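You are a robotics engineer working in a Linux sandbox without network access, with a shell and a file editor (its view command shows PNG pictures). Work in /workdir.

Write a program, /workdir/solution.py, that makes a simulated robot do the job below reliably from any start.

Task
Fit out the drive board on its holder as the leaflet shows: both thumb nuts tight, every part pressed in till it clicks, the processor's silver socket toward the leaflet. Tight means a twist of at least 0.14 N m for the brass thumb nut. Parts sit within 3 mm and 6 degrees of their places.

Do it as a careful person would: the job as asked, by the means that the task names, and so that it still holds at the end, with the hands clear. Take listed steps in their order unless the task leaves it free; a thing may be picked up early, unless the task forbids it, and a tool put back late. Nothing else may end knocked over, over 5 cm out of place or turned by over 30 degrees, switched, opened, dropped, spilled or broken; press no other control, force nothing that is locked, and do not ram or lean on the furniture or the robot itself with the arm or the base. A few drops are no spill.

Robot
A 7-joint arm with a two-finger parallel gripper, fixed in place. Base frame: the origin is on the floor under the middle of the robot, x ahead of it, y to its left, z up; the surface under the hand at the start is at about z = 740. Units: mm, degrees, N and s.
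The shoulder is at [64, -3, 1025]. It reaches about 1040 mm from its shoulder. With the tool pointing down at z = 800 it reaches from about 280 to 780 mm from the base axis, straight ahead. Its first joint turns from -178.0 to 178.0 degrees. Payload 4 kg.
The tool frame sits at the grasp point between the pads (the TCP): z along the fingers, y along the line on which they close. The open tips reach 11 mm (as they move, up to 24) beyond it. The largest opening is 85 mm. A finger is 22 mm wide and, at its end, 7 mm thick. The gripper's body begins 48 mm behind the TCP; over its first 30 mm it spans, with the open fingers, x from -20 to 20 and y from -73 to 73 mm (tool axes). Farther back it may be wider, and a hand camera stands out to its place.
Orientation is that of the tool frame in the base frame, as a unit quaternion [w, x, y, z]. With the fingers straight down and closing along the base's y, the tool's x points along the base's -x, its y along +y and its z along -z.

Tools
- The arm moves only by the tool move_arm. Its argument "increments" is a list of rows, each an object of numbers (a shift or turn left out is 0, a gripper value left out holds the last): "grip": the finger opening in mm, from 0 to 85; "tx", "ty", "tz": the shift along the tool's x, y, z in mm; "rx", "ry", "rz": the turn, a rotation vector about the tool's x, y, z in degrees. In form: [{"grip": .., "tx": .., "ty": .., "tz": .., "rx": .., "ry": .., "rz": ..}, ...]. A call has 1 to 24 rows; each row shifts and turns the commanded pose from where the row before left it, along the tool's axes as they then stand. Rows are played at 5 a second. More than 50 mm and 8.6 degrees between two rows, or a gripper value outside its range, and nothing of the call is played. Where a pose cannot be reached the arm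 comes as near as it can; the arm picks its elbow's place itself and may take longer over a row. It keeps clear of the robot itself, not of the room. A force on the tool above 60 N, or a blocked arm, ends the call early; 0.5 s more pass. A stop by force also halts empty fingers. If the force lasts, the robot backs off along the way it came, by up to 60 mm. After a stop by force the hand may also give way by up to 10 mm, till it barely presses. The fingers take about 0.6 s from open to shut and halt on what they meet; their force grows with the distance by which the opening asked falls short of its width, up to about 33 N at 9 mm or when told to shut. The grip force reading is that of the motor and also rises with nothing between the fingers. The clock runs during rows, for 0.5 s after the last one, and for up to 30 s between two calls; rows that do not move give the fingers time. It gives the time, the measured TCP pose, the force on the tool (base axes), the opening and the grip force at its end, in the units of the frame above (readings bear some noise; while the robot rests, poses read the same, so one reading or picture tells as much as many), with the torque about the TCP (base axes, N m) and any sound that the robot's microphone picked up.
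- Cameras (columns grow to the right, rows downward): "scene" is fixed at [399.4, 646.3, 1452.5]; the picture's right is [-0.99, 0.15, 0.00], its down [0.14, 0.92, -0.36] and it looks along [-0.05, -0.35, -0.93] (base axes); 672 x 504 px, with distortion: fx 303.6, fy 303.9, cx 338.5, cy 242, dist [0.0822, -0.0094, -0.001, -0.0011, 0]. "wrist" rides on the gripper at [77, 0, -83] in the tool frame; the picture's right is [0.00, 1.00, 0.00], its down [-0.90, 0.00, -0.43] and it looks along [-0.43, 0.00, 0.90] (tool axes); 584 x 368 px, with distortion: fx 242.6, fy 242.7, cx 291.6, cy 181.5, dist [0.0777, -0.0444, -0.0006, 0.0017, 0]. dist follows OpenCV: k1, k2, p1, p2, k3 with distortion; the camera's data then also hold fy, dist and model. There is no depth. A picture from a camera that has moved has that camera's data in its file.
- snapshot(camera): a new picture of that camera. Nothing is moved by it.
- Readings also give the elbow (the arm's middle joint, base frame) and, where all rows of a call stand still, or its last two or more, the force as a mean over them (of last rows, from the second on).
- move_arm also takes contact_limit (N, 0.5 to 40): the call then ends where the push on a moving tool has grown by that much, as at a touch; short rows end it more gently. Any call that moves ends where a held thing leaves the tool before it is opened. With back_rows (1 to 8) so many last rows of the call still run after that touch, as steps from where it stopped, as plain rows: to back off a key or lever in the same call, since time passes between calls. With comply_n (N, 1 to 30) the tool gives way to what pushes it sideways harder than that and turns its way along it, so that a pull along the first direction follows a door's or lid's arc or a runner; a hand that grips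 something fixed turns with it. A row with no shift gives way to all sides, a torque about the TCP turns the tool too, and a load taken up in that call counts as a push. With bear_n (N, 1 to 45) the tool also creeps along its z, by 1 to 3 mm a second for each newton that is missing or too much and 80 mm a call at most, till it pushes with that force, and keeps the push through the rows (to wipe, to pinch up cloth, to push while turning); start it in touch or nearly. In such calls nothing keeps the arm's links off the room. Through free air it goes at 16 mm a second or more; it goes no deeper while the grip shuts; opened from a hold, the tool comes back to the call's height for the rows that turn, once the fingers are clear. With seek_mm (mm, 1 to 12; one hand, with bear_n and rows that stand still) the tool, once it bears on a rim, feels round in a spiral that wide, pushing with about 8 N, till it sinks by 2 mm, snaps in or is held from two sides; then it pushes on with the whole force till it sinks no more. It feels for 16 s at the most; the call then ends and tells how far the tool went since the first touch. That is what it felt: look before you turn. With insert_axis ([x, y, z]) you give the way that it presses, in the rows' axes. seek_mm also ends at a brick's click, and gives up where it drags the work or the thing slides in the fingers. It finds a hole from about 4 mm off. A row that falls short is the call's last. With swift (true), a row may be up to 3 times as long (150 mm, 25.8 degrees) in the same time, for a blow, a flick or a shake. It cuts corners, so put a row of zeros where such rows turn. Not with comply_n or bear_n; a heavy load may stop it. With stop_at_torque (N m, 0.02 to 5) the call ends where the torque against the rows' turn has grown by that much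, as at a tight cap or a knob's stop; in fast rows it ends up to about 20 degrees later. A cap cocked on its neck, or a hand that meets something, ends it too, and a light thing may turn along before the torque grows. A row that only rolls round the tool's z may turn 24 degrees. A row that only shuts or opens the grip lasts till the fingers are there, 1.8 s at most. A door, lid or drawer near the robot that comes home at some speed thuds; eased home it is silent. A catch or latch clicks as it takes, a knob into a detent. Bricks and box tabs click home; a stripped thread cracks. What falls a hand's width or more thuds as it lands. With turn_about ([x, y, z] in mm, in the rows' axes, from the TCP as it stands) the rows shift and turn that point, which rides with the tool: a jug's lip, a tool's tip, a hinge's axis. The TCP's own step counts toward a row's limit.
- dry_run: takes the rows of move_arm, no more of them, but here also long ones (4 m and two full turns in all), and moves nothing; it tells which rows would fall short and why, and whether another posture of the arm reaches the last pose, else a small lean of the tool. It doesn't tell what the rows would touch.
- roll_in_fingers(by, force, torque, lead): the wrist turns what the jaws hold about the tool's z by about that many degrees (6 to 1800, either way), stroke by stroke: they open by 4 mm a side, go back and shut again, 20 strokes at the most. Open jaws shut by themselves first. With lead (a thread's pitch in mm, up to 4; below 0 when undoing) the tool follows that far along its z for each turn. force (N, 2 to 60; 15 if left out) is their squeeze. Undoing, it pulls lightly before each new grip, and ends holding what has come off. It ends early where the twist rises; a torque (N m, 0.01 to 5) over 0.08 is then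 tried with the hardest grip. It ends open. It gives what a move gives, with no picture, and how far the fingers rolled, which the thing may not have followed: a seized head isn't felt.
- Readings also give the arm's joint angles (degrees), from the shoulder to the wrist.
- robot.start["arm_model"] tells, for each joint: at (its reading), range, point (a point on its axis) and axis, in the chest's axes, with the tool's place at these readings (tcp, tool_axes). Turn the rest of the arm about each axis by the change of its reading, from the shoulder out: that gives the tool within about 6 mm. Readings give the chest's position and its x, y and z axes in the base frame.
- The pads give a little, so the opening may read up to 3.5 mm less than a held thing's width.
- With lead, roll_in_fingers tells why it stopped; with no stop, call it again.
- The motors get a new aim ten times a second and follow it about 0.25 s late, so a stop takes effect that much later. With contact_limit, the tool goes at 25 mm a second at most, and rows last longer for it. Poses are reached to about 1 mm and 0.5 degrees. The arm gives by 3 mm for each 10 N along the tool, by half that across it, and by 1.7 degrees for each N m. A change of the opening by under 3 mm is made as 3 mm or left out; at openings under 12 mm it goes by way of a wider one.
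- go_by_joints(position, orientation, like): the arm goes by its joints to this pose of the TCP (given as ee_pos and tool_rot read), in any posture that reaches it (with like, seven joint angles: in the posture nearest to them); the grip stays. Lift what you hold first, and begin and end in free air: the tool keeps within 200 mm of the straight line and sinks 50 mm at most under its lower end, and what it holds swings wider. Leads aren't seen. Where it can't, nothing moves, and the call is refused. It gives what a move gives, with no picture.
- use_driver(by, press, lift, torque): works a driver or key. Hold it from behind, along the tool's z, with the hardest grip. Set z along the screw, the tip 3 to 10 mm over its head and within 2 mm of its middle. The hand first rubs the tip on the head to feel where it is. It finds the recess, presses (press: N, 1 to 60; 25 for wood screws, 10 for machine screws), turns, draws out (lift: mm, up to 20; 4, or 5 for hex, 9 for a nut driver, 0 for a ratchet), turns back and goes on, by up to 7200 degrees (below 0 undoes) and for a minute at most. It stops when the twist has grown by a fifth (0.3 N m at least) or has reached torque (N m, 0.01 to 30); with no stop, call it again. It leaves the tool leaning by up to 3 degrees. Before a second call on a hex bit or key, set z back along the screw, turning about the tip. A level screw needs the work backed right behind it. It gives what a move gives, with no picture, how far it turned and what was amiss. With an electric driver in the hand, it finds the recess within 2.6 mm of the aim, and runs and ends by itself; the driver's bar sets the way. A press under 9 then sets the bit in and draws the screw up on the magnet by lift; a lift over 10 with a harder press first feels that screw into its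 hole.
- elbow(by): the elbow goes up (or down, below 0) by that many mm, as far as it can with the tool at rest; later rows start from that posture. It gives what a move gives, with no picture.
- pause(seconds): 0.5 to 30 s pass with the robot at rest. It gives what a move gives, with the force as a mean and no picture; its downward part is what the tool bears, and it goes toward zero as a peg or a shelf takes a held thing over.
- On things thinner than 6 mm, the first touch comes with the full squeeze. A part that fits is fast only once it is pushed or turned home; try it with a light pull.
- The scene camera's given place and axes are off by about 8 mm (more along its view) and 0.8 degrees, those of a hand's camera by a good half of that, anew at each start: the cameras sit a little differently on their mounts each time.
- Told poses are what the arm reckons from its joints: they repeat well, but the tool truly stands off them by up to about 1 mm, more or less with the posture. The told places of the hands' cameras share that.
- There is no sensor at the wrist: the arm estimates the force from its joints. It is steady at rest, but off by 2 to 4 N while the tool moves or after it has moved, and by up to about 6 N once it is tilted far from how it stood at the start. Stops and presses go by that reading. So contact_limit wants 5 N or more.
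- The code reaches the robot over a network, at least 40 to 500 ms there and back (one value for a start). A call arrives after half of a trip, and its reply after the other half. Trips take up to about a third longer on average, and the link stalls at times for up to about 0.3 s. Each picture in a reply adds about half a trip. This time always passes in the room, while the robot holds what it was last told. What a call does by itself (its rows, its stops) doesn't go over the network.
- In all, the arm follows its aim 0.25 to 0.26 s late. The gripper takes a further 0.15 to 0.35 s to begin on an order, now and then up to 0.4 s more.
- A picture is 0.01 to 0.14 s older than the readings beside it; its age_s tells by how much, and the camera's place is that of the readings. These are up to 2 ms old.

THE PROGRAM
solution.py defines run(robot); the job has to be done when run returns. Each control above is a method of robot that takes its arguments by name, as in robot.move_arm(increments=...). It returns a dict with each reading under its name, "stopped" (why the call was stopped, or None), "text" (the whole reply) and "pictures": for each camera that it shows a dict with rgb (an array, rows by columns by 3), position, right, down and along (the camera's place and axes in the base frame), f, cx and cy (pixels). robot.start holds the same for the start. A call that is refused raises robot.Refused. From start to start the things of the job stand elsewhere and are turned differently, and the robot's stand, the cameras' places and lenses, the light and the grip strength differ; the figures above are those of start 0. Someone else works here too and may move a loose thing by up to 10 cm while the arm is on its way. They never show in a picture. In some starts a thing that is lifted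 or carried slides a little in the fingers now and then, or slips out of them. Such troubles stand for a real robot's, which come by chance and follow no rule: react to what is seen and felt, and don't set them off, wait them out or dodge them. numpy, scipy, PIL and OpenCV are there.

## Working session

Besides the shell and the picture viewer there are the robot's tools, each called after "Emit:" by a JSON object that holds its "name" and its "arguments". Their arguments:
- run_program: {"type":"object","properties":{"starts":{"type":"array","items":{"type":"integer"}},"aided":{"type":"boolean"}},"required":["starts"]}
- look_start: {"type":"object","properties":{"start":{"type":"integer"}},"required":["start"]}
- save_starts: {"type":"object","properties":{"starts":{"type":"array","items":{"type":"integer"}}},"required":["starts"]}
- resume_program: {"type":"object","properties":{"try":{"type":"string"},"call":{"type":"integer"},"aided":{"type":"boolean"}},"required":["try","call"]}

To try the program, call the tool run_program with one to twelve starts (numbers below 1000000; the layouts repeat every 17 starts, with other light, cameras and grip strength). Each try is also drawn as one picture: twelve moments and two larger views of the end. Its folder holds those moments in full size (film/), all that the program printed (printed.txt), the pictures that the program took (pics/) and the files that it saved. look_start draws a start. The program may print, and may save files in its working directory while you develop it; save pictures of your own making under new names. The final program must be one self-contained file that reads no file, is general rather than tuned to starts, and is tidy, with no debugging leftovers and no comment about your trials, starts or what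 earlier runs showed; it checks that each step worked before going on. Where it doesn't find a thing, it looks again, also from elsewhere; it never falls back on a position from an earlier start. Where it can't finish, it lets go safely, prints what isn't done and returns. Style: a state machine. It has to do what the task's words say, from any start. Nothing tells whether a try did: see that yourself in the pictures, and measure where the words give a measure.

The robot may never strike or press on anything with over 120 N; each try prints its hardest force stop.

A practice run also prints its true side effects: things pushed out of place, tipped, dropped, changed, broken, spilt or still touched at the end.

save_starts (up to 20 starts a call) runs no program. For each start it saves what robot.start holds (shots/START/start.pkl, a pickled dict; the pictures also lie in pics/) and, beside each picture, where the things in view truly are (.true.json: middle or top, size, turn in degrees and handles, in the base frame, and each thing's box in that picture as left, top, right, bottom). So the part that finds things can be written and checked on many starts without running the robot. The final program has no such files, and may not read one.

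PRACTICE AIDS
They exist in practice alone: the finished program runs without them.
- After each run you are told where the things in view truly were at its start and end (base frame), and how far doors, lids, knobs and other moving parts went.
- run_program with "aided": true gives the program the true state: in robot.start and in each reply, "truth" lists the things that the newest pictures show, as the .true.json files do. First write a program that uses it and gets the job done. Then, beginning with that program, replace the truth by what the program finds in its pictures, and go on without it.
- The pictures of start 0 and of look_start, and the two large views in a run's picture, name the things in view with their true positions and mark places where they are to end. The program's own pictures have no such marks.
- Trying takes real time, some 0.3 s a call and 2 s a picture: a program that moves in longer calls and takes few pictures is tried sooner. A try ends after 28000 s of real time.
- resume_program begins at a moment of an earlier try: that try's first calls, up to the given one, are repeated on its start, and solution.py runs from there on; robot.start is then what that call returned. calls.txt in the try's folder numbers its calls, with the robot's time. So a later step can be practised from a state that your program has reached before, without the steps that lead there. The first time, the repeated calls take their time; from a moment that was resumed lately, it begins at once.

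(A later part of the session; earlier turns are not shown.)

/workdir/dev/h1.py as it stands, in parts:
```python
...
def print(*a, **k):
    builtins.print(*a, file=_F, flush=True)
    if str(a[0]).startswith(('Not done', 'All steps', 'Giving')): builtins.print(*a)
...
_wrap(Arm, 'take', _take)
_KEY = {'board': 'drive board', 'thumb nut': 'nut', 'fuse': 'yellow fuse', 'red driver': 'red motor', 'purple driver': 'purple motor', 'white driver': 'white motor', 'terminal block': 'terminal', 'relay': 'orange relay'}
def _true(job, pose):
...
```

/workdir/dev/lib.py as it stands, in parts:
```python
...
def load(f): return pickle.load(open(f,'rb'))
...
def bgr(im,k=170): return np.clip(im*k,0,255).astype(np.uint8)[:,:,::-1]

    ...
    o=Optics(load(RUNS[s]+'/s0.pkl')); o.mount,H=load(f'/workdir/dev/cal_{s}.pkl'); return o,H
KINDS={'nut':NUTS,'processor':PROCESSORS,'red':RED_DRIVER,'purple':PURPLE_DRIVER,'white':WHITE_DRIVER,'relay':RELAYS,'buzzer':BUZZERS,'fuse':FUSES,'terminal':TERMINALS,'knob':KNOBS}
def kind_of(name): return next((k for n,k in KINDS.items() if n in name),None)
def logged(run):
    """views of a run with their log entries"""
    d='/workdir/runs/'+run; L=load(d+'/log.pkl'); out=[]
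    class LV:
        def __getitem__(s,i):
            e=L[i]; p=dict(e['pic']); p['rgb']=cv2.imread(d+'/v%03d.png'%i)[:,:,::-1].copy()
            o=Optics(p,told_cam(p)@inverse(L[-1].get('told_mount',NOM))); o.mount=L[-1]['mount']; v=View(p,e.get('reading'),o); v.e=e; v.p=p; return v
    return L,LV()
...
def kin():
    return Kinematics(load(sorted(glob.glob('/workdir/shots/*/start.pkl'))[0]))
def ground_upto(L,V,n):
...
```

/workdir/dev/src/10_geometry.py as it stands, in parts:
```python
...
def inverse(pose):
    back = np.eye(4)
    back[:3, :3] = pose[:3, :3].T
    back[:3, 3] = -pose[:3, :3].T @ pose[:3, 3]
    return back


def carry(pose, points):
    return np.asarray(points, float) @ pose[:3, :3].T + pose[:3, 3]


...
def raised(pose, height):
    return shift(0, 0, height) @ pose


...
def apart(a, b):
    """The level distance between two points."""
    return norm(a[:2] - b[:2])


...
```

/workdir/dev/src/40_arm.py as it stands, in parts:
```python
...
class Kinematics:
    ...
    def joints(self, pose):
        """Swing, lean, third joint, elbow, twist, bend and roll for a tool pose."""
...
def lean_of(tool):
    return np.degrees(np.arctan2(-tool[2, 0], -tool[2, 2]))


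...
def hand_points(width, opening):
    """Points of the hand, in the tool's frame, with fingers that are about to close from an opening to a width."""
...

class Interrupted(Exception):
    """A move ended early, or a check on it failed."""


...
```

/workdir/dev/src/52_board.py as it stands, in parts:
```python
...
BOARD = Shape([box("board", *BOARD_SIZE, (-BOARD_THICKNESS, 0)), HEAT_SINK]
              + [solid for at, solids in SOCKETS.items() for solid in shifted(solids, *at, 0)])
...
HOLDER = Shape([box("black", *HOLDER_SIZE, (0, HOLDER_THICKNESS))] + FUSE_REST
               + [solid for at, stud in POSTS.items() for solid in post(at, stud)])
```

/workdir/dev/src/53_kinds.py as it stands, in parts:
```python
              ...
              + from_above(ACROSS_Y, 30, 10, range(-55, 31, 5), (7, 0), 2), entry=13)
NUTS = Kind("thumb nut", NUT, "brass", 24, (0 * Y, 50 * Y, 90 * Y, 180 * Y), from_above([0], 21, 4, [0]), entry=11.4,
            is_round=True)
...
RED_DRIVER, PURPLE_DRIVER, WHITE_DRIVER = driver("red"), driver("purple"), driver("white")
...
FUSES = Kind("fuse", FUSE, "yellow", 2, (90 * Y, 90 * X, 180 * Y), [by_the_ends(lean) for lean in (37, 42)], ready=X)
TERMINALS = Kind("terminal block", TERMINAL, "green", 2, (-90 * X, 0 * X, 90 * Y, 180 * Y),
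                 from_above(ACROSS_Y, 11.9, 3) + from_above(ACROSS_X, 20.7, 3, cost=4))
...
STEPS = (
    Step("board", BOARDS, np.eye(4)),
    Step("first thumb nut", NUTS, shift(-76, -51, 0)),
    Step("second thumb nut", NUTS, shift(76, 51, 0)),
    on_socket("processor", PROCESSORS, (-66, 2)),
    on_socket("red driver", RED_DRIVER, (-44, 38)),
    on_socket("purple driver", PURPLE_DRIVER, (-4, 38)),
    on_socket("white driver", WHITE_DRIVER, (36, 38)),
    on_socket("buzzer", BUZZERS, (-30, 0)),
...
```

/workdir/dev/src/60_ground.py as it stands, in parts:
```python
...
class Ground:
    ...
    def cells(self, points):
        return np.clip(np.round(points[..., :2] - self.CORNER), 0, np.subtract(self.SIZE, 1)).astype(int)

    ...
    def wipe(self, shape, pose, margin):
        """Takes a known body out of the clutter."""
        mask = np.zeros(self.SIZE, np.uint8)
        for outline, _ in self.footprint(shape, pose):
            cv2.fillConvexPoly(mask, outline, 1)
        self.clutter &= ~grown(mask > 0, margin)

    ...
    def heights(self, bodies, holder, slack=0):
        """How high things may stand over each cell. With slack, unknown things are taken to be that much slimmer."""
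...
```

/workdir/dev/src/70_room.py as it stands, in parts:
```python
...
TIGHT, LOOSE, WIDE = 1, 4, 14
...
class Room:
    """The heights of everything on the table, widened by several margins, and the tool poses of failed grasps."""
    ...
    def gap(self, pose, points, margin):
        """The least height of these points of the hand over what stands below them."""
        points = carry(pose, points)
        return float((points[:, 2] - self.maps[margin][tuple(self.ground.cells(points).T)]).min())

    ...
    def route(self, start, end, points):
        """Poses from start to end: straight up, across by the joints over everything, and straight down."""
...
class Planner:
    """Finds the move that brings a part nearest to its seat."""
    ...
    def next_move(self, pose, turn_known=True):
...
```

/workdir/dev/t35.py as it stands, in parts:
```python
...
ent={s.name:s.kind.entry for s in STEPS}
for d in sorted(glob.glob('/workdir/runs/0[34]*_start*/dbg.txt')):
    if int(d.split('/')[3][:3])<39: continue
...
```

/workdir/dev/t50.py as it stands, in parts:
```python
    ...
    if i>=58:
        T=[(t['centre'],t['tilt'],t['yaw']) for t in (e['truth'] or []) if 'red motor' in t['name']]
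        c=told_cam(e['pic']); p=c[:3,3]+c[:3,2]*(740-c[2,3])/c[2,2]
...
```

```bash
cd /workdir/dev; cat > t60.py <<'E'
from lib import *
import re
KEY={'thumb nut':'nut','fuse':'yellow fuse','red driver':'red motor','purple driver':'purple motor','white driver':'white motor','terminal block':'terminal','relay':'orange relay'}
rows=[]
for d in sorted(glob.glob('/workdir/runs/05[3-9]*')+glob.glob('/workdir/runs/06[01246]*')):
    if not os.path.exists(d+'/dbg.txt'): continue
    S=open(d+'/dbg.txt').read().split('\n'); L=None; plan=''
    for i,l in enumerate(S):
        if '] plan' in l: plan=l
        if l.startswith('Interrupted') and 'left the tool' in l:
            blk=' '.join(S[i:i+6]); m=re.search(r'opening [\d.]+ \[([^]]*)\].*? v(\d+)\] recover ([a-z ]*?)(  | \[|$)',blk)
            if not m: continue
            L=L or load(d+'/log.pkl'); p=np.array(m[1].split(),float); n=int(m[2]); name=m[3].strip().replace('first ','').replace('second ','')
            if n>=len(L): continue
            T=[np.array(t['centre']) for t in L[n]['truth'] or [] if KEY.get(name,name) in t['name']]
            if not T: continue
            t=min(T,key=lambda t:apart(t,p))
            rows.append((round(p[2]-740),round(apart(t,p)),name,re.search(r'(put|FIT).*lean \S+',plan)[0].split()[::4],int(t[2]),d[-4:]))
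for r in sorted(rows): print(*r)
E
OMP_NUM_THREADS=1 python3 t60.py; cat > t61.py <<'E'
from lib import *
K=kin(); L,V=logged('066_start2014'); e=L[55]; print(e['name']); H=e['holder']; B=e['board']
g=ground_upto(L,V,54); g.wipe(RED_DRIVER.shape,e['taken'],5)
room=Room(K,g,g.heights([(HOLDER,H),(BOARD,B)],H),[])
m=Planner(room,RED_DRIVER,B@STEPS[4].seat,H).next_move(e['taken']); a,b=m.part@m.grasp.tool,raised(m.goal@m.grasp.tool,24)
print(K.joints(a).round(),K.joints(b).round())
hold=inverse(m.grasp.tool); pts=np.vstack([hand_points(20,20),carry(hold,RED_DRIVER.shape.corners)])
for p in room.route(a,b,pts)[::2]: print(p[:3,3].round(),round(lean_of(p)),round(room.gap(p,pts,WIDE)))
a,b=g.cells(np.array([120,-400.,0])),g.cells(np.array([700,700.,0])); s=np.s_[a[0]:b[0],a[1]:b[1]]
cv2.imwrite('/tmp/a.png',np.vstack([bgr(g.colours[s],200)[::-1,::-1],np.dstack([np.clip((room.maps[WIDE][s]-740)*1.6,0,255)]*3).astype(np.uint8)[::-1,::-1]])[::2,::2])
E
OMP_NUM_THREADS=1 python3 t61.py; sed -n 1,63p src/40_arm.py
```

```text
28 9 fuse ['put', '-0>-0'] 742 t180
29 9 fuse ['put', '-0>-0'] 742 t213
48 55 fuse ['put', '-0>-0'] 742 2015
49 1 purple driver ['put', '0>0'] 751 t169
50 7 relay ['put', '44>-46'] 748 t209
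58 6 terminal block ['put', '-0>-0'] 746 t180
58 11 fuse ['put', '-0>-0'] 742 t213
62 13 knob ['put', '-50>-50'] 750 rt57
64 28 processor ['FIT', '-0>0'] 747 rt57
69 33 thumb nut ['FIT', '-0>-0'] 748 t180
73 97 red driver ['put', '44>-59'] 747 rt57
73 129 buzzer ['put', '30>30'] 749 t180
73 133 terminal block ['put', '-46>44'] 746 t206
75 35 terminal block ['put', '-46>44'] 746 t206
76 80 terminal block ['put', '-50>-50'] 746 rt54
77 25 terminal block ['put', '-46>44'] 746 2016
77 30 red driver ['put', '37>-38'] 750 t212
78 71 buzzer ['put', '30>30'] 749 2018
80 104 red driver ['put', '44>-59'] 750 t211
82 75 terminal block ['put', '-0>-0'] 746 t169
83 10 thumb nut ['FIT', '-0>-0'] 770 t206
86 40 processor ['FIT', '-0>0'] 768 t180
88 31 board ['FIT', '20>20'] 757 rt79
91 21 red driver ['FIT', '-0>0'] 751 t211
91 31 board ['FIT', '20>20'] 765 2017
92 138 red driver ['FIT', '-0>0'] 747 t211
92 142 white driver ['FIT', '-0>0'] 751 2018
93 21 white driver ['FIT', '-0>0'] 751 t206
95 3 thumb nut ['FIT', '-0>-0'] 747 t206
95 16 white driver ['FIT', '-0>0'] 769 t180
112 33 terminal block ['FIT', '-0>-0'] 751 t169
112 62 fuse ['put', '-0>-0'] 742 2016
125 405 red driver ['put', '44>-59'] 48 2014
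185 215 red driver ['put', '10>10'] 751 t212
192 40 fuse ['FIT', '42>-48'] 742 2015
pick
[-45.  52.   0. 107. -51.  55. -24.] [  20.   74.    0.   55.   50.   89. -135.]
[ 453. -116.  865.] 44 10
[449. -99. 865.] 43 75
[437. -75. 865.] 39 73
[426. -65. 865.] 33 71
[421. -67. 865.] 24 69
[428. -77. 865.] 12 68
[450. -90. 865.] -5 66
[485. -98. 865.] -22 67
[533. -95. 865.] -37 69
[588. -76. 865.] -49 73
[642. -38. 865.] -59 79
[642. -38. 787.] -59 1
# ---------------------------------------------------------------------------
# The arm
# ---------------------------------------------------------------------------

class Kinematics:
    """The arm with its elbow up and its third joint at zero."""

    def __init__(self, start):
        model = start["arm_model"]
        points = np.array(model["point"], float)
        self.shoulder = np.array([*points[0, :2], points[1, 2]]) + start["chest position"]
        self.upper, self.fore = norm(points[3] - points[1]), norm(points[5] - points[3])
        self.hand = norm(model["tcp"] - points[5])
        self.reach = self.upper + self.fore - 6

    def wrist(self, pose):
        return pose[:3, 3] - self.hand * pose[:3, 2] - self.shoulder

    def joints(self, pose):
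        """Swing, lean, third joint, elbow, twist, bend and roll for a tool pose."""
        wrist = self.wrist(pose)
        span = min(norm(wrist), self.reach)
        elbow = np.arccos(max(-1, (span ** 2 - self.upper ** 2 - self.fore ** 2) / (2 * self.upper * self.fore)))
        lean = np.arctan2(np.hypot(*wrist[:2]), wrist[2]) - np.arctan2(self.fore * np.sin(elbow),
                                                                       self.upper + self.fore * np.cos(elbow))
        swing, lean, elbow = bearing(wrist), np.degrees(lean), np.degrees(elbow)
        rest = (turn(Z, swing) @ turn(Y, lean + elbow)).T @ pose @ turn(Z, 180)
        twist, bend = -bearing(rest[:2, 2]), angle_between(rest[:3, 2], Z)
        return np.array([swing, lean, 0.0, elbow, twist, bend, -bearing([-rest[2, 0], rest[2, 1]])])

    def leeway(self, pose):
        """How far a pose stays from the nearest limit of comfortable reach, in degrees or mm; below 0 beyond it."""
        wrist = self.wrist(pose)
        swing, _, _, _, twist, bend, roll = self.joints(pose)
        return min(norm(wrist) - 255, self.reach - norm(wrist), norm(wrist[:2]) - 150, 120 - abs(swing),
                   bend - 18, 112 - bend, 135 - abs(twist), 160 - abs(roll))

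    def drawn_in(self, pose, distance=0.0):
        """The pose moved toward the robot by a distance, and farther if it is out of reach."""
        wrist = self.wrist(pose)
        excess = norm(wrist[:2]) - np.sqrt(self.reach ** 2 - wrist[2] ** 2)
        return shift(-max(distance, excess) * unit(wrist[:2]), 0) @ pose

    def pose(self, joints):
        swing, lean, _, elbow, twist, bend, roll = joints
        return (shift(self.shoulder) @ turn(Z, swing) @ turn(Y, lean) @ shift(0, 0, self.upper)
                @ turn(Y, elbow) @ shift(0, 0, self.fore)
                @ turn(Z, -twist) @ turn(Y, bend) @ turn(Z, 180 - roll) @ shift(0, 0, self.hand))

    def sweep(self, start, end):
        """Tool poses along the even change of the joints from one pose to another."""
        start, end = self.joints(start), self.joints(end)
        return [self.pose(joints) for joints in np.linspace(start, end, int(np.abs(end - start).max() / 6) + 2)]


def downward(position, heading, lean=0.0):
    """Fingers down with the camera toward heading; a positive lean tips the fingertips away from the camera's side."""
    return shift(position) @ turn(Z, heading) @ turn(X, 180) @ turn(Y, -lean)


def lean_of(tool):
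    return np.degrees(np.arctan2(-tool[2, 0], -tool[2, 2]))
```

View /tmp/a.png

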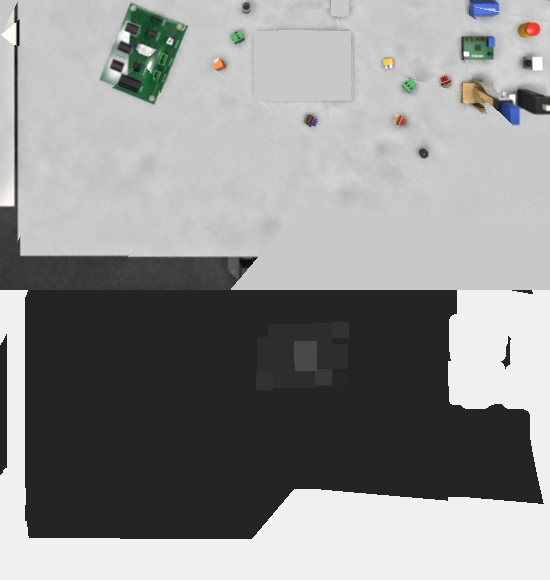

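```bash
cd /workdir/dev; ls; wc -l src/*.py; cat build.sh; cat src/70_room.py
```

```text
a.png
b.png
before_tidy.py
boardposes.pkl
build.sh
cal0.pkl
cal_0.pkl
cal_1.pkl
cal_10.pkl
cal_11.pkl
cal_12.pkl
cal_13.pkl
cal_14.pkl
cal_15.pkl
cal_16.pkl
cal_2.pkl
cal_3.pkl
cal_4.pkl
cal_5.pkl
cal_6.pkl
cal_7.pkl
cal_8.pkl
cal_9.pkl
crops.py
e1.py
e2.py
e3.py
e4.py
e5.py
e6.py
e7.py
e8.py
ed.py
explib.py
final_v1.py
fl.py
g1.py
geo.py
h1.py
lg.sh
lg2.sh
lib.py
m0.png
m1.png
m2.png
mk_rec.log
mk_rec.py
mont.py
o1.txt
o2.txt
o_buz.py
o_drop.py
o_drop2.py
o_exp.py
o_far.py
o_fastnut.py
o_goon.py
o_knob.py
o_nonuts.py
o_pick.py
o_put.py
o_res.py
o_short.py
o_x.py
p1.py
p2.py
p3.py
p4.py
pins.pkl
q1.py
q10.py
q11.py
q2.py
q3.py
q4.py
q5.py
q6.py
q7.py
q8.pkl
q8.py
q9.py
r0.pkl
r1.pkl
r9.pkl
rec.pkl
rec2.pkl
s0.log
s0.pkl
s1.log
s1.pkl
solution_039.py
src
src_old
src_old2
src_old3
src_old4
src_old5
src_old6
src_old7
src_old8
src_old9
st.py
sum3.py
t1.py
t10.py
t11.py
t2.py
t20.py
t21.py
t22.py
t23.py
t3.py
t30.py
t31.py
t32.py
t33.py
t34.py
t35.py
t36.py
t37.py
t38.py
t39.py
t4.py
t40.py
t41.py
t42.py
t43.py
t44.py
t45.py
t46.py
t47.py
t48.py
t49.py
t5.py
t50.py
t51.py
t52.py
t53.py
t54.py
t55.py
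t56.py
t57.py
t58.py
t59.py
t6.py
t60.py
t61.py
t7.py
t8.py
t9.py
targets.pkl
tidy1.py
v1.py
v10.py
v2.py
v3.py
v4.py
v5.py
v6.py
v7.py
v8.py
v9.py
w1.py
w2.py
w3.py
w4.py
w5.py
w6.py
x0.py
x1.py
x2.py
x3.py
x4.py
x5.py
y1.py
y2.py
y3.py
   107 src/10_geometry.py
   171 src/20_render.py
   192 src/30_fit.py
   226 src/40_arm.py
    45 src/50_parts.py
    45 src/52_board.py
    96 src/53_kinds.py
    90 src/55_view.py
   195 src/60_ground.py
   127 src/65_locate.py
   146 src/66_recognise.py
    74 src/67_strays.py
   272 src/70_room.py
   657 src/80_job.py
  2443 total
#!/bin/bash
cd /workdir/dev; cat src/*.py "$@" > ../solution.py; python3 -m py_compile ../solution.py
# ---------------------------------------------------------------------------
# Where the hand can go
# ---------------------------------------------------------------------------

TIGHT, LOOSE, WIDE = 1, 4, 14
SPREAD = 9.0


def spread_for(width):
    """The opening with which the fingers go round a part."""
    return width + SPREAD


def backed(tool, distance):
    """The tool drawn back upward in the plane of its pads."""
    return shift(distance * unit(Z - tool[2, 1] * tool[:3, 1])) @ tool


class Room:
    """The heights of everything on the table, widened by several margins, and the tool poses of failed grasps."""

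    def __init__(self, kinematics, ground, heights, failures):
        self.kinematics, self.ground, self.failures = kinematics, ground, failures
        self.maps = {margin: cv2.dilate(heights, np.ones((2 * margin + 1,) * 2)) for margin in (TIGHT, LOOSE, WIDE)}
        self.maps[WIDE] = np.maximum(self.maps[WIDE], TABLE + PART_HEIGHT)

    def gap(self, pose, points, margin):
        """The least height of these points of the hand over what stands below them."""
        points = carry(pose, points)
        return float((points[:, 2] - self.maps[margin][tuple(self.ground.cells(points).T)]).min())

    def strain(self, tool, width):
        """How awkward it is to take or leave a part with the tool in this pose; infinite where it can't be done."""
        if abs(tool[2, 1]) > 0.45 or not -64 < lean_of(tool) < 46:
            return np.inf
        leeway = min(self.kinematics.leeway(raised(tool, lift)) for lift in (0, max(10, TABLE + 90 - tool[2, 3])))
        points = hand_points(width, spread_for(width))
        if leeway < 0 or self.gap(tool, points, TIGHT) < 0:
            return np.inf
        failed = sum(norm(difference(tool, other)) < 20 for other in self.failures)
        return np.clip(-0.4 * self.gap(tool, points, LOOSE), 0, 5) + max(0, 20 - leeway) / 5 + 15 * failed

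    def admits(self, tool, width):
        """Whether the open fingers can come down to this pose, and close there."""
        way = [self.gap(backed(tool, back), hand_points(width, spread_for(width)), TIGHT) for back in (0, 6, 12, 24)]
        return min(*way, self.gap(tool, hand_points(width, width + 3), TIGHT)) >= 0

    def clears(self, pose, opening):
        return self.kinematics.leeway(pose) > 0 and self.gap(pose, hand_points(opening, opening), WIDE) > 4

    def lookout(self, spot, distance, opening, mount, like=None, swing=0, rise=0.3):
        """A pose from which the camera has a spot in the free part of its picture.

        It is turned like the given pose if that can be, and otherwise looks as nearly from above as may be."""
        outward = bearing(spot - self.kinematics.shoulder) + swing
        options = [(70 * scale + abs(slant) + abs(turned) / 20, scale,
                    downward(np.zeros(3), outward + turned, slant - 9), rise) for scale in (1, 1.15, 1.35, 1.7)
                   for slant in (0, -11, 11, -21, -31) for turned in range(-135, 136, 45)]
        if like is not None:
            options += [(scale - rise, scale, placed(like, np.zeros(3)), rise)
                        for scale in (1, 1.1, 1.25, 1.45) for rise in (0.25, 0.15, 0.08)]
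        for _, scale, facing, rise in sorted(options, key=lambda option: option[0]):
            pose = shift(spot - carry(facing @ mount, unit([0, -rise, 1]) * distance * scale)) @ facing
            if self.clears(pose, opening):
                return pose
        raise OutOfReach("there is no room to look at a place")

    def route(self, start, end, points):
        """Poses from start to end: straight up, across by the joints over everything, and straight down."""
        sweep = self.kinematics.sweep(start, end)
        shares = np.linspace(0, 1, len(sweep))
        sweep = [raised(pose, start[2, 3] + share * (end[2, 3] - start[2, 3]) - pose[2, 3])
                 for pose, share in zip(sweep, shares)]
        best = np.inf, None
        for inward in (0, 50, 110):
            path = [self.kinematics.drawn_in(pose, inward * np.sin(np.pi * share))
                    for pose, share in zip(sweep, shares)]
            checked = [a @ nudge(difference(a, b) * part / 4) for a, b in zip(path, path[1:]) for part in range(4)]
            lifts = [(pose[2, 3], 10 - self.gap(pose, points, WIDE)) for pose in checked + [end]]
            level = max([height + lift for height, lift in lifts if lift > 0], default=TABLE)
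            if level < best[0] - 25:
                best = level, [self.kinematics.drawn_in(raised(pose, max(0, level - pose[2, 3]))) for pose in path]
            if level < TABLE + 130:
                break
        path = best[1]
        return path[:1] * (2 if path[0][2, 3] > start[2, 3] + 2 else 0) + path[1:] + path[-1:] + [end]

    def free_spots(self, start, end, size):
        """Bare places of that radius within easy reach, those most on the way from start to end first."""
        bare = cv2.distanceTransform((self.maps[TIGHT][::4, ::4] <= TABLE).astype(np.uint8), cv2.DIST_L2, 3) * 4
        spots = [(self.ground.spot(4 * row, 4 * column), bare[row, column])
                 for row, column in np.argwhere(bare[::5, ::5] > size) * 5]
        spots = [(apart(spot, start) + apart(spot, end) / 2 - 4 * min(free - size, 27), spot) for spot, free in spots
                 if 400 < apart(spot, self.kinematics.shoulder) < 680 + size]
        picked = []
        for _, spot in sorted(spots, key=lambda entry: entry[0]):
            if all(apart(spot, other) > 45 for other in picked):
                picked.append(spot)
                yield spot


# ---------------------------------------------------------------------------
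# Planning a part's next move
# ---------------------------------------------------------------------------

# A part is taken in one pose and left in another: in its seat, or on the table where it is easier to take again.
Move = namedtuple("Move", "cost grasp part goal to_seat")


def cheapest(options):
    return min(options, key=lambda option: option[0], default=(np.inf, None))


def pinches(shape, across, along, rests, cost, lifts=(0, 5)):
    """Grasps that close and point along these axes of a part, and stay over the plane z = 0 in each of its rests.

    The less of the part's faces lies between the pads, the more a grasp costs."""
    extent = shape.corners @ across
    touched = shape.corners[(extent > extent.max() - 0.3) | (extent < extent.min() + 0.3)]
    faces = lattice(*zip(touched.min(0), touched.max(0)), 2)
    tool = shift(faces.mean(0) + across * ((extent.min() + extent.max()) / 2 - faces.mean(0) @ across))
    tool[:3, :3] = np.c_[np.cross(across, along), across, along]
    x, _, z = carry(inverse(tool), faces).T
    floors = [min(1.8, np.ptp(shape.corners @ rest[2, :3]) / 9) for rest in rests]
    for offset, lift in itertools.product(np.arange(-9, 9.1, 1.5), lifts):
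        corners = carry(tool, [(offset - PAD, 0, 0), (offset + PAD, 0, 0)])
        depth = min(10, *[(carry(rest, corners)[:, 2].min() - floor - lift) / -(rest[2, :3] @ along)
                          for rest, floor in zip(rests, floors)])
        overlap = np.mean((abs(x - offset) < PAD) & (z < depth))
        if overlap > 0.12:
            yield Grasp(tool @ shift(offset, 0, depth - tip_reach(np.ptp(extent))), round(np.ptp(extent), 1),
                        cost + 14 * (1 - np.sqrt(overlap)) + abs(offset) / 8 + lift / 5)


def level_axes(pose):
    """The part's axes that lie about level, made quite level, each with the cost of closing the fingers along it."""
    up = pose[2, :3]
    return [(side * unit(axis - up * (axis @ up)), cost) for axis, cost in ((X, 0), (Y, 0), (Z, 8)) for side in (1, -1)
            if abs(axis @ up) < 0.3]


def shifting_grasps(kind, pose):
    """(grasp, rest) pairs that carry a part as it lies. One that is hemmed in may have to be taken askew."""
    up, rest = pose[2, :3], kind.resting(pose)
    if kind is BOARDS:
        return [(grasp, rest) for grasp in kind.grasps]
    axes = level_axes(pose)
    axes += [(carry(turn(up, angle), axes[0][0]), 14 + abs(wrap(4 * angle)) / 30)
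             for angle in range(0, 360, 15) if angle % 90]
    return [(grasp, rest) for (across, cost), lean in itertools.product(axes, range(-50, 41, 10))
            for grasp in pinches(kind.shape, across, carry(turn(across, -lean), -up), [rest], cost + abs(lean) / 4)]


def showing_grasps(kind, pose):
    """Those of the shifting grasps that show the part's pins to the camera."""
    return [(grasp, rest) for grasp, rest in shifting_grasps(kind, pose) if shows_pins(grasp)]


def shows_pins(grasp):
    return abs(lean_of(grasp.tool) - 30) < 5


def tipping_grasps(kind, pose):
    """(grasp, rest) pairs that tip a part about the closing axis onto a side from which it is nearer to being fitted.

    Where the table leaves the fingers no room for that, the part is let go a little over it."""
    up = pose[2, :3]
    rests = {tuple(np.round((rest @ twin)[2, :3], 2) + 0): kind.resting(rest @ twin)
             for rest in kind.rests + kind.topples for twin in kind.twins if kind.slant(rest) < kind.slant(pose) - 30}
    for rest, (across, cost) in itertools.product(rests.values(), level_axes(pose)):
        angle = np.degrees(np.arctan2(np.cross(up, rest[2, :3]) @ across, up @ rest[2, :3]))
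        if abs(rest[2, :3] @ across) < 0.05 and abs(angle) < 108:
            camera_low = min(44, abs(angle) / 2)
            along = carry(turn(across, -camera_low if angle < 0 else angle - camera_low), -up)
            ways = [(grasp, raised(rest, drop)) for drop in (0, 6)
                    for grasp in pinches(kind.shape, across, along, [kind.resting(pose), raised(rest, drop)],
                                         cost + kind.slant(rest) / 5 + 3 * drop)]
            yield from sorted(ways, key=lambda way: way[0].cost)[:1]


def stray_grasps(kind, pose):
    """Grasps of a part that lies at any slant among other things. The fingers may close more level than its axis."""
    up, rest = pose[2, :3], kind.resting(pose)
    axes = [(Z, 8), (-Z, 8)]
    axes += [(toward(angle), 14 * (angle % 90 > 0 and not kind.is_round)) for angle in range(0, 360, 15)]
    for axis, cost in axes:
        slope = 90 - angle_between(axis, up)
        for tilt in {0, 5 * round(np.clip(slope, -25, 25) / 5)} if abs(slope) < 45 else ():
            across = carry(turn(unit(np.cross(axis, up)), tilt - slope), axis)
            for lean in (0, -15, 15, -30, 30, -45):
                along = carry(turn(across, -lean), unit(across * (across @ up) - up))
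                yield from pinches(kind.shape, across, along, [rest],
                                   cost + abs(slope - tilt) / 2 + abs(tilt) / 8 + abs(lean) / 6, (0, 3, 6, 9, 12))


class Planner:
    """Finds the move that brings a part nearest to its seat."""

    def __init__(self, room, kind, seat, board):
        self.room, self.kind, self.seat, self.fits = room, kind, seat, []
        for grasp in kind.grasps:
            cost, goal = cheapest((self.strain(raised(seat @ twin, 3.5), grasp)
                                   + (seat @ twin @ grasp.tool)[:3, 0] @ (seat - board)[:3, 3] / 25, seat @ twin)
                                  for twin in kind.twins)
            if cost < np.inf:
                self.fits.append((grasp._replace(cost=grasp.cost + cost), goal))

    def strain(self, pose, grasp):
        return self.room.strain(pose @ grasp.tool, grasp.width)

    def taking(self, pose, grasp, any_turn=False):
        """The cost of a grasp, and the one of the part's equivalent poses that it is best taken in."""
        turns = SPINS if any_turn else self.kind.twins
        twins = [pose @ twin for twin in turns if on_end(pose) or not self.kind.is_round] or [pose]
        return cheapest((grasp.cost + self.strain(twin, grasp) + max(0, -50 - lean_of(twin @ grasp.tool)), twin)
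                        for twin in twins)

    def next_move(self, pose, turn_known=True):
        move = cheapest(Move(cost, grasp, part, goal, True) for grasp, goal in self.fits if turn_known
                        for cost, part in [self.taking(pose, grasp)])
        if move[0] == np.inf:
            ways = tipping_grasps if turn_known or self.kind.slant(pose) > 10 else showing_grasps
            picks = self.picks(pose, ways) or self.picks(pose, shifting_grasps)
            move = cheapest(move for pick in picks for move in self.by_the_table(*pick, self.following(pick[3])))
        return move if move[0] < np.inf else None

    def retrieval(self, pose):
        """The move that takes a stray part off the board and leaves it on the table."""
        grasps = (grasp for grasp in sorted(stray_grasps(self.kind, pose), key=lambda grasp: grasp.cost)
                  if self.strain(pose, grasp) < np.inf and self.room.admits(pose @ grasp.tool, grasp.width))
        picks = [(grasp.cost + self.strain(pose, grasp), grasp) for grasp in itertools.islice(grasps, 40)]
        moves = (move for cost, grasp in sorted(picks, key=lambda pick: pick[0])
                 for move in self.by_the_table(cost, grasp, pose, raised(self.kind.resting(pose), 1), None))
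        return next(moves, None)

    def picks(self, pose, ways):
        """The few best of these ways to take the part."""
        picks = {}
        for grasp, rest in sorted(ways(self.kind, pose), key=lambda way: way[0].cost):
            key = tuple(np.round(grasp.tool[:3, :3].ravel(), 2) + 0)
            if key not in picks and len(picks) < 5:
                cost, part = self.taking(pose, grasp, self.kind.is_round)
                if cost < np.inf:
                    picks[key] = cost, grasp, part, rest
        return list(picks.values())

    def following(self, rest):
        """The best grasps for the move after the one that leaves the part on that side."""
        grasps = [grasp for grasp, _ in (self.fits if self.kind.slant(rest) < 10 else tipping_grasps(self.kind, rest))]
        return sorted(grasps, key=lambda grasp: grasp.cost)[:6 if self.kind.is_round else 20]

    def by_the_table(self, cost, grasp, part, rest, following):
        """Moves that leave the part on a bare spot, in a pose that allows one of the following grasps, if given."""
        moves, joints = [], self.room.kinematics.joints

        def burden(goal):
            strain = self.strain(goal, grasp)
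            if strain == np.inf:
                return strain
            onward = 0 if following is None else cheapest(self.taking(goal, then) for then in following)[0]
            return strain + norm(joints(goal @ grasp.tool) - joints(part @ grasp.tool)) / 40 + onward

        for spot in self.room.free_spots(part[:3, 3], self.seat[:3, 3], 112 if self.kind is BOARDS else 28):
            goals = [shift(spot) @ turn(Z, yaw) @ rest for yaw in range(0, 360, 12)]
            total, goal = cheapest((burden(goal), goal) for goal in goals)
            if total < np.inf:
                moves.append(Move(cost + total + len(moves) / 2, grasp, part, goal, False))
            if len(moves) == 4:
                break
        return moves
```

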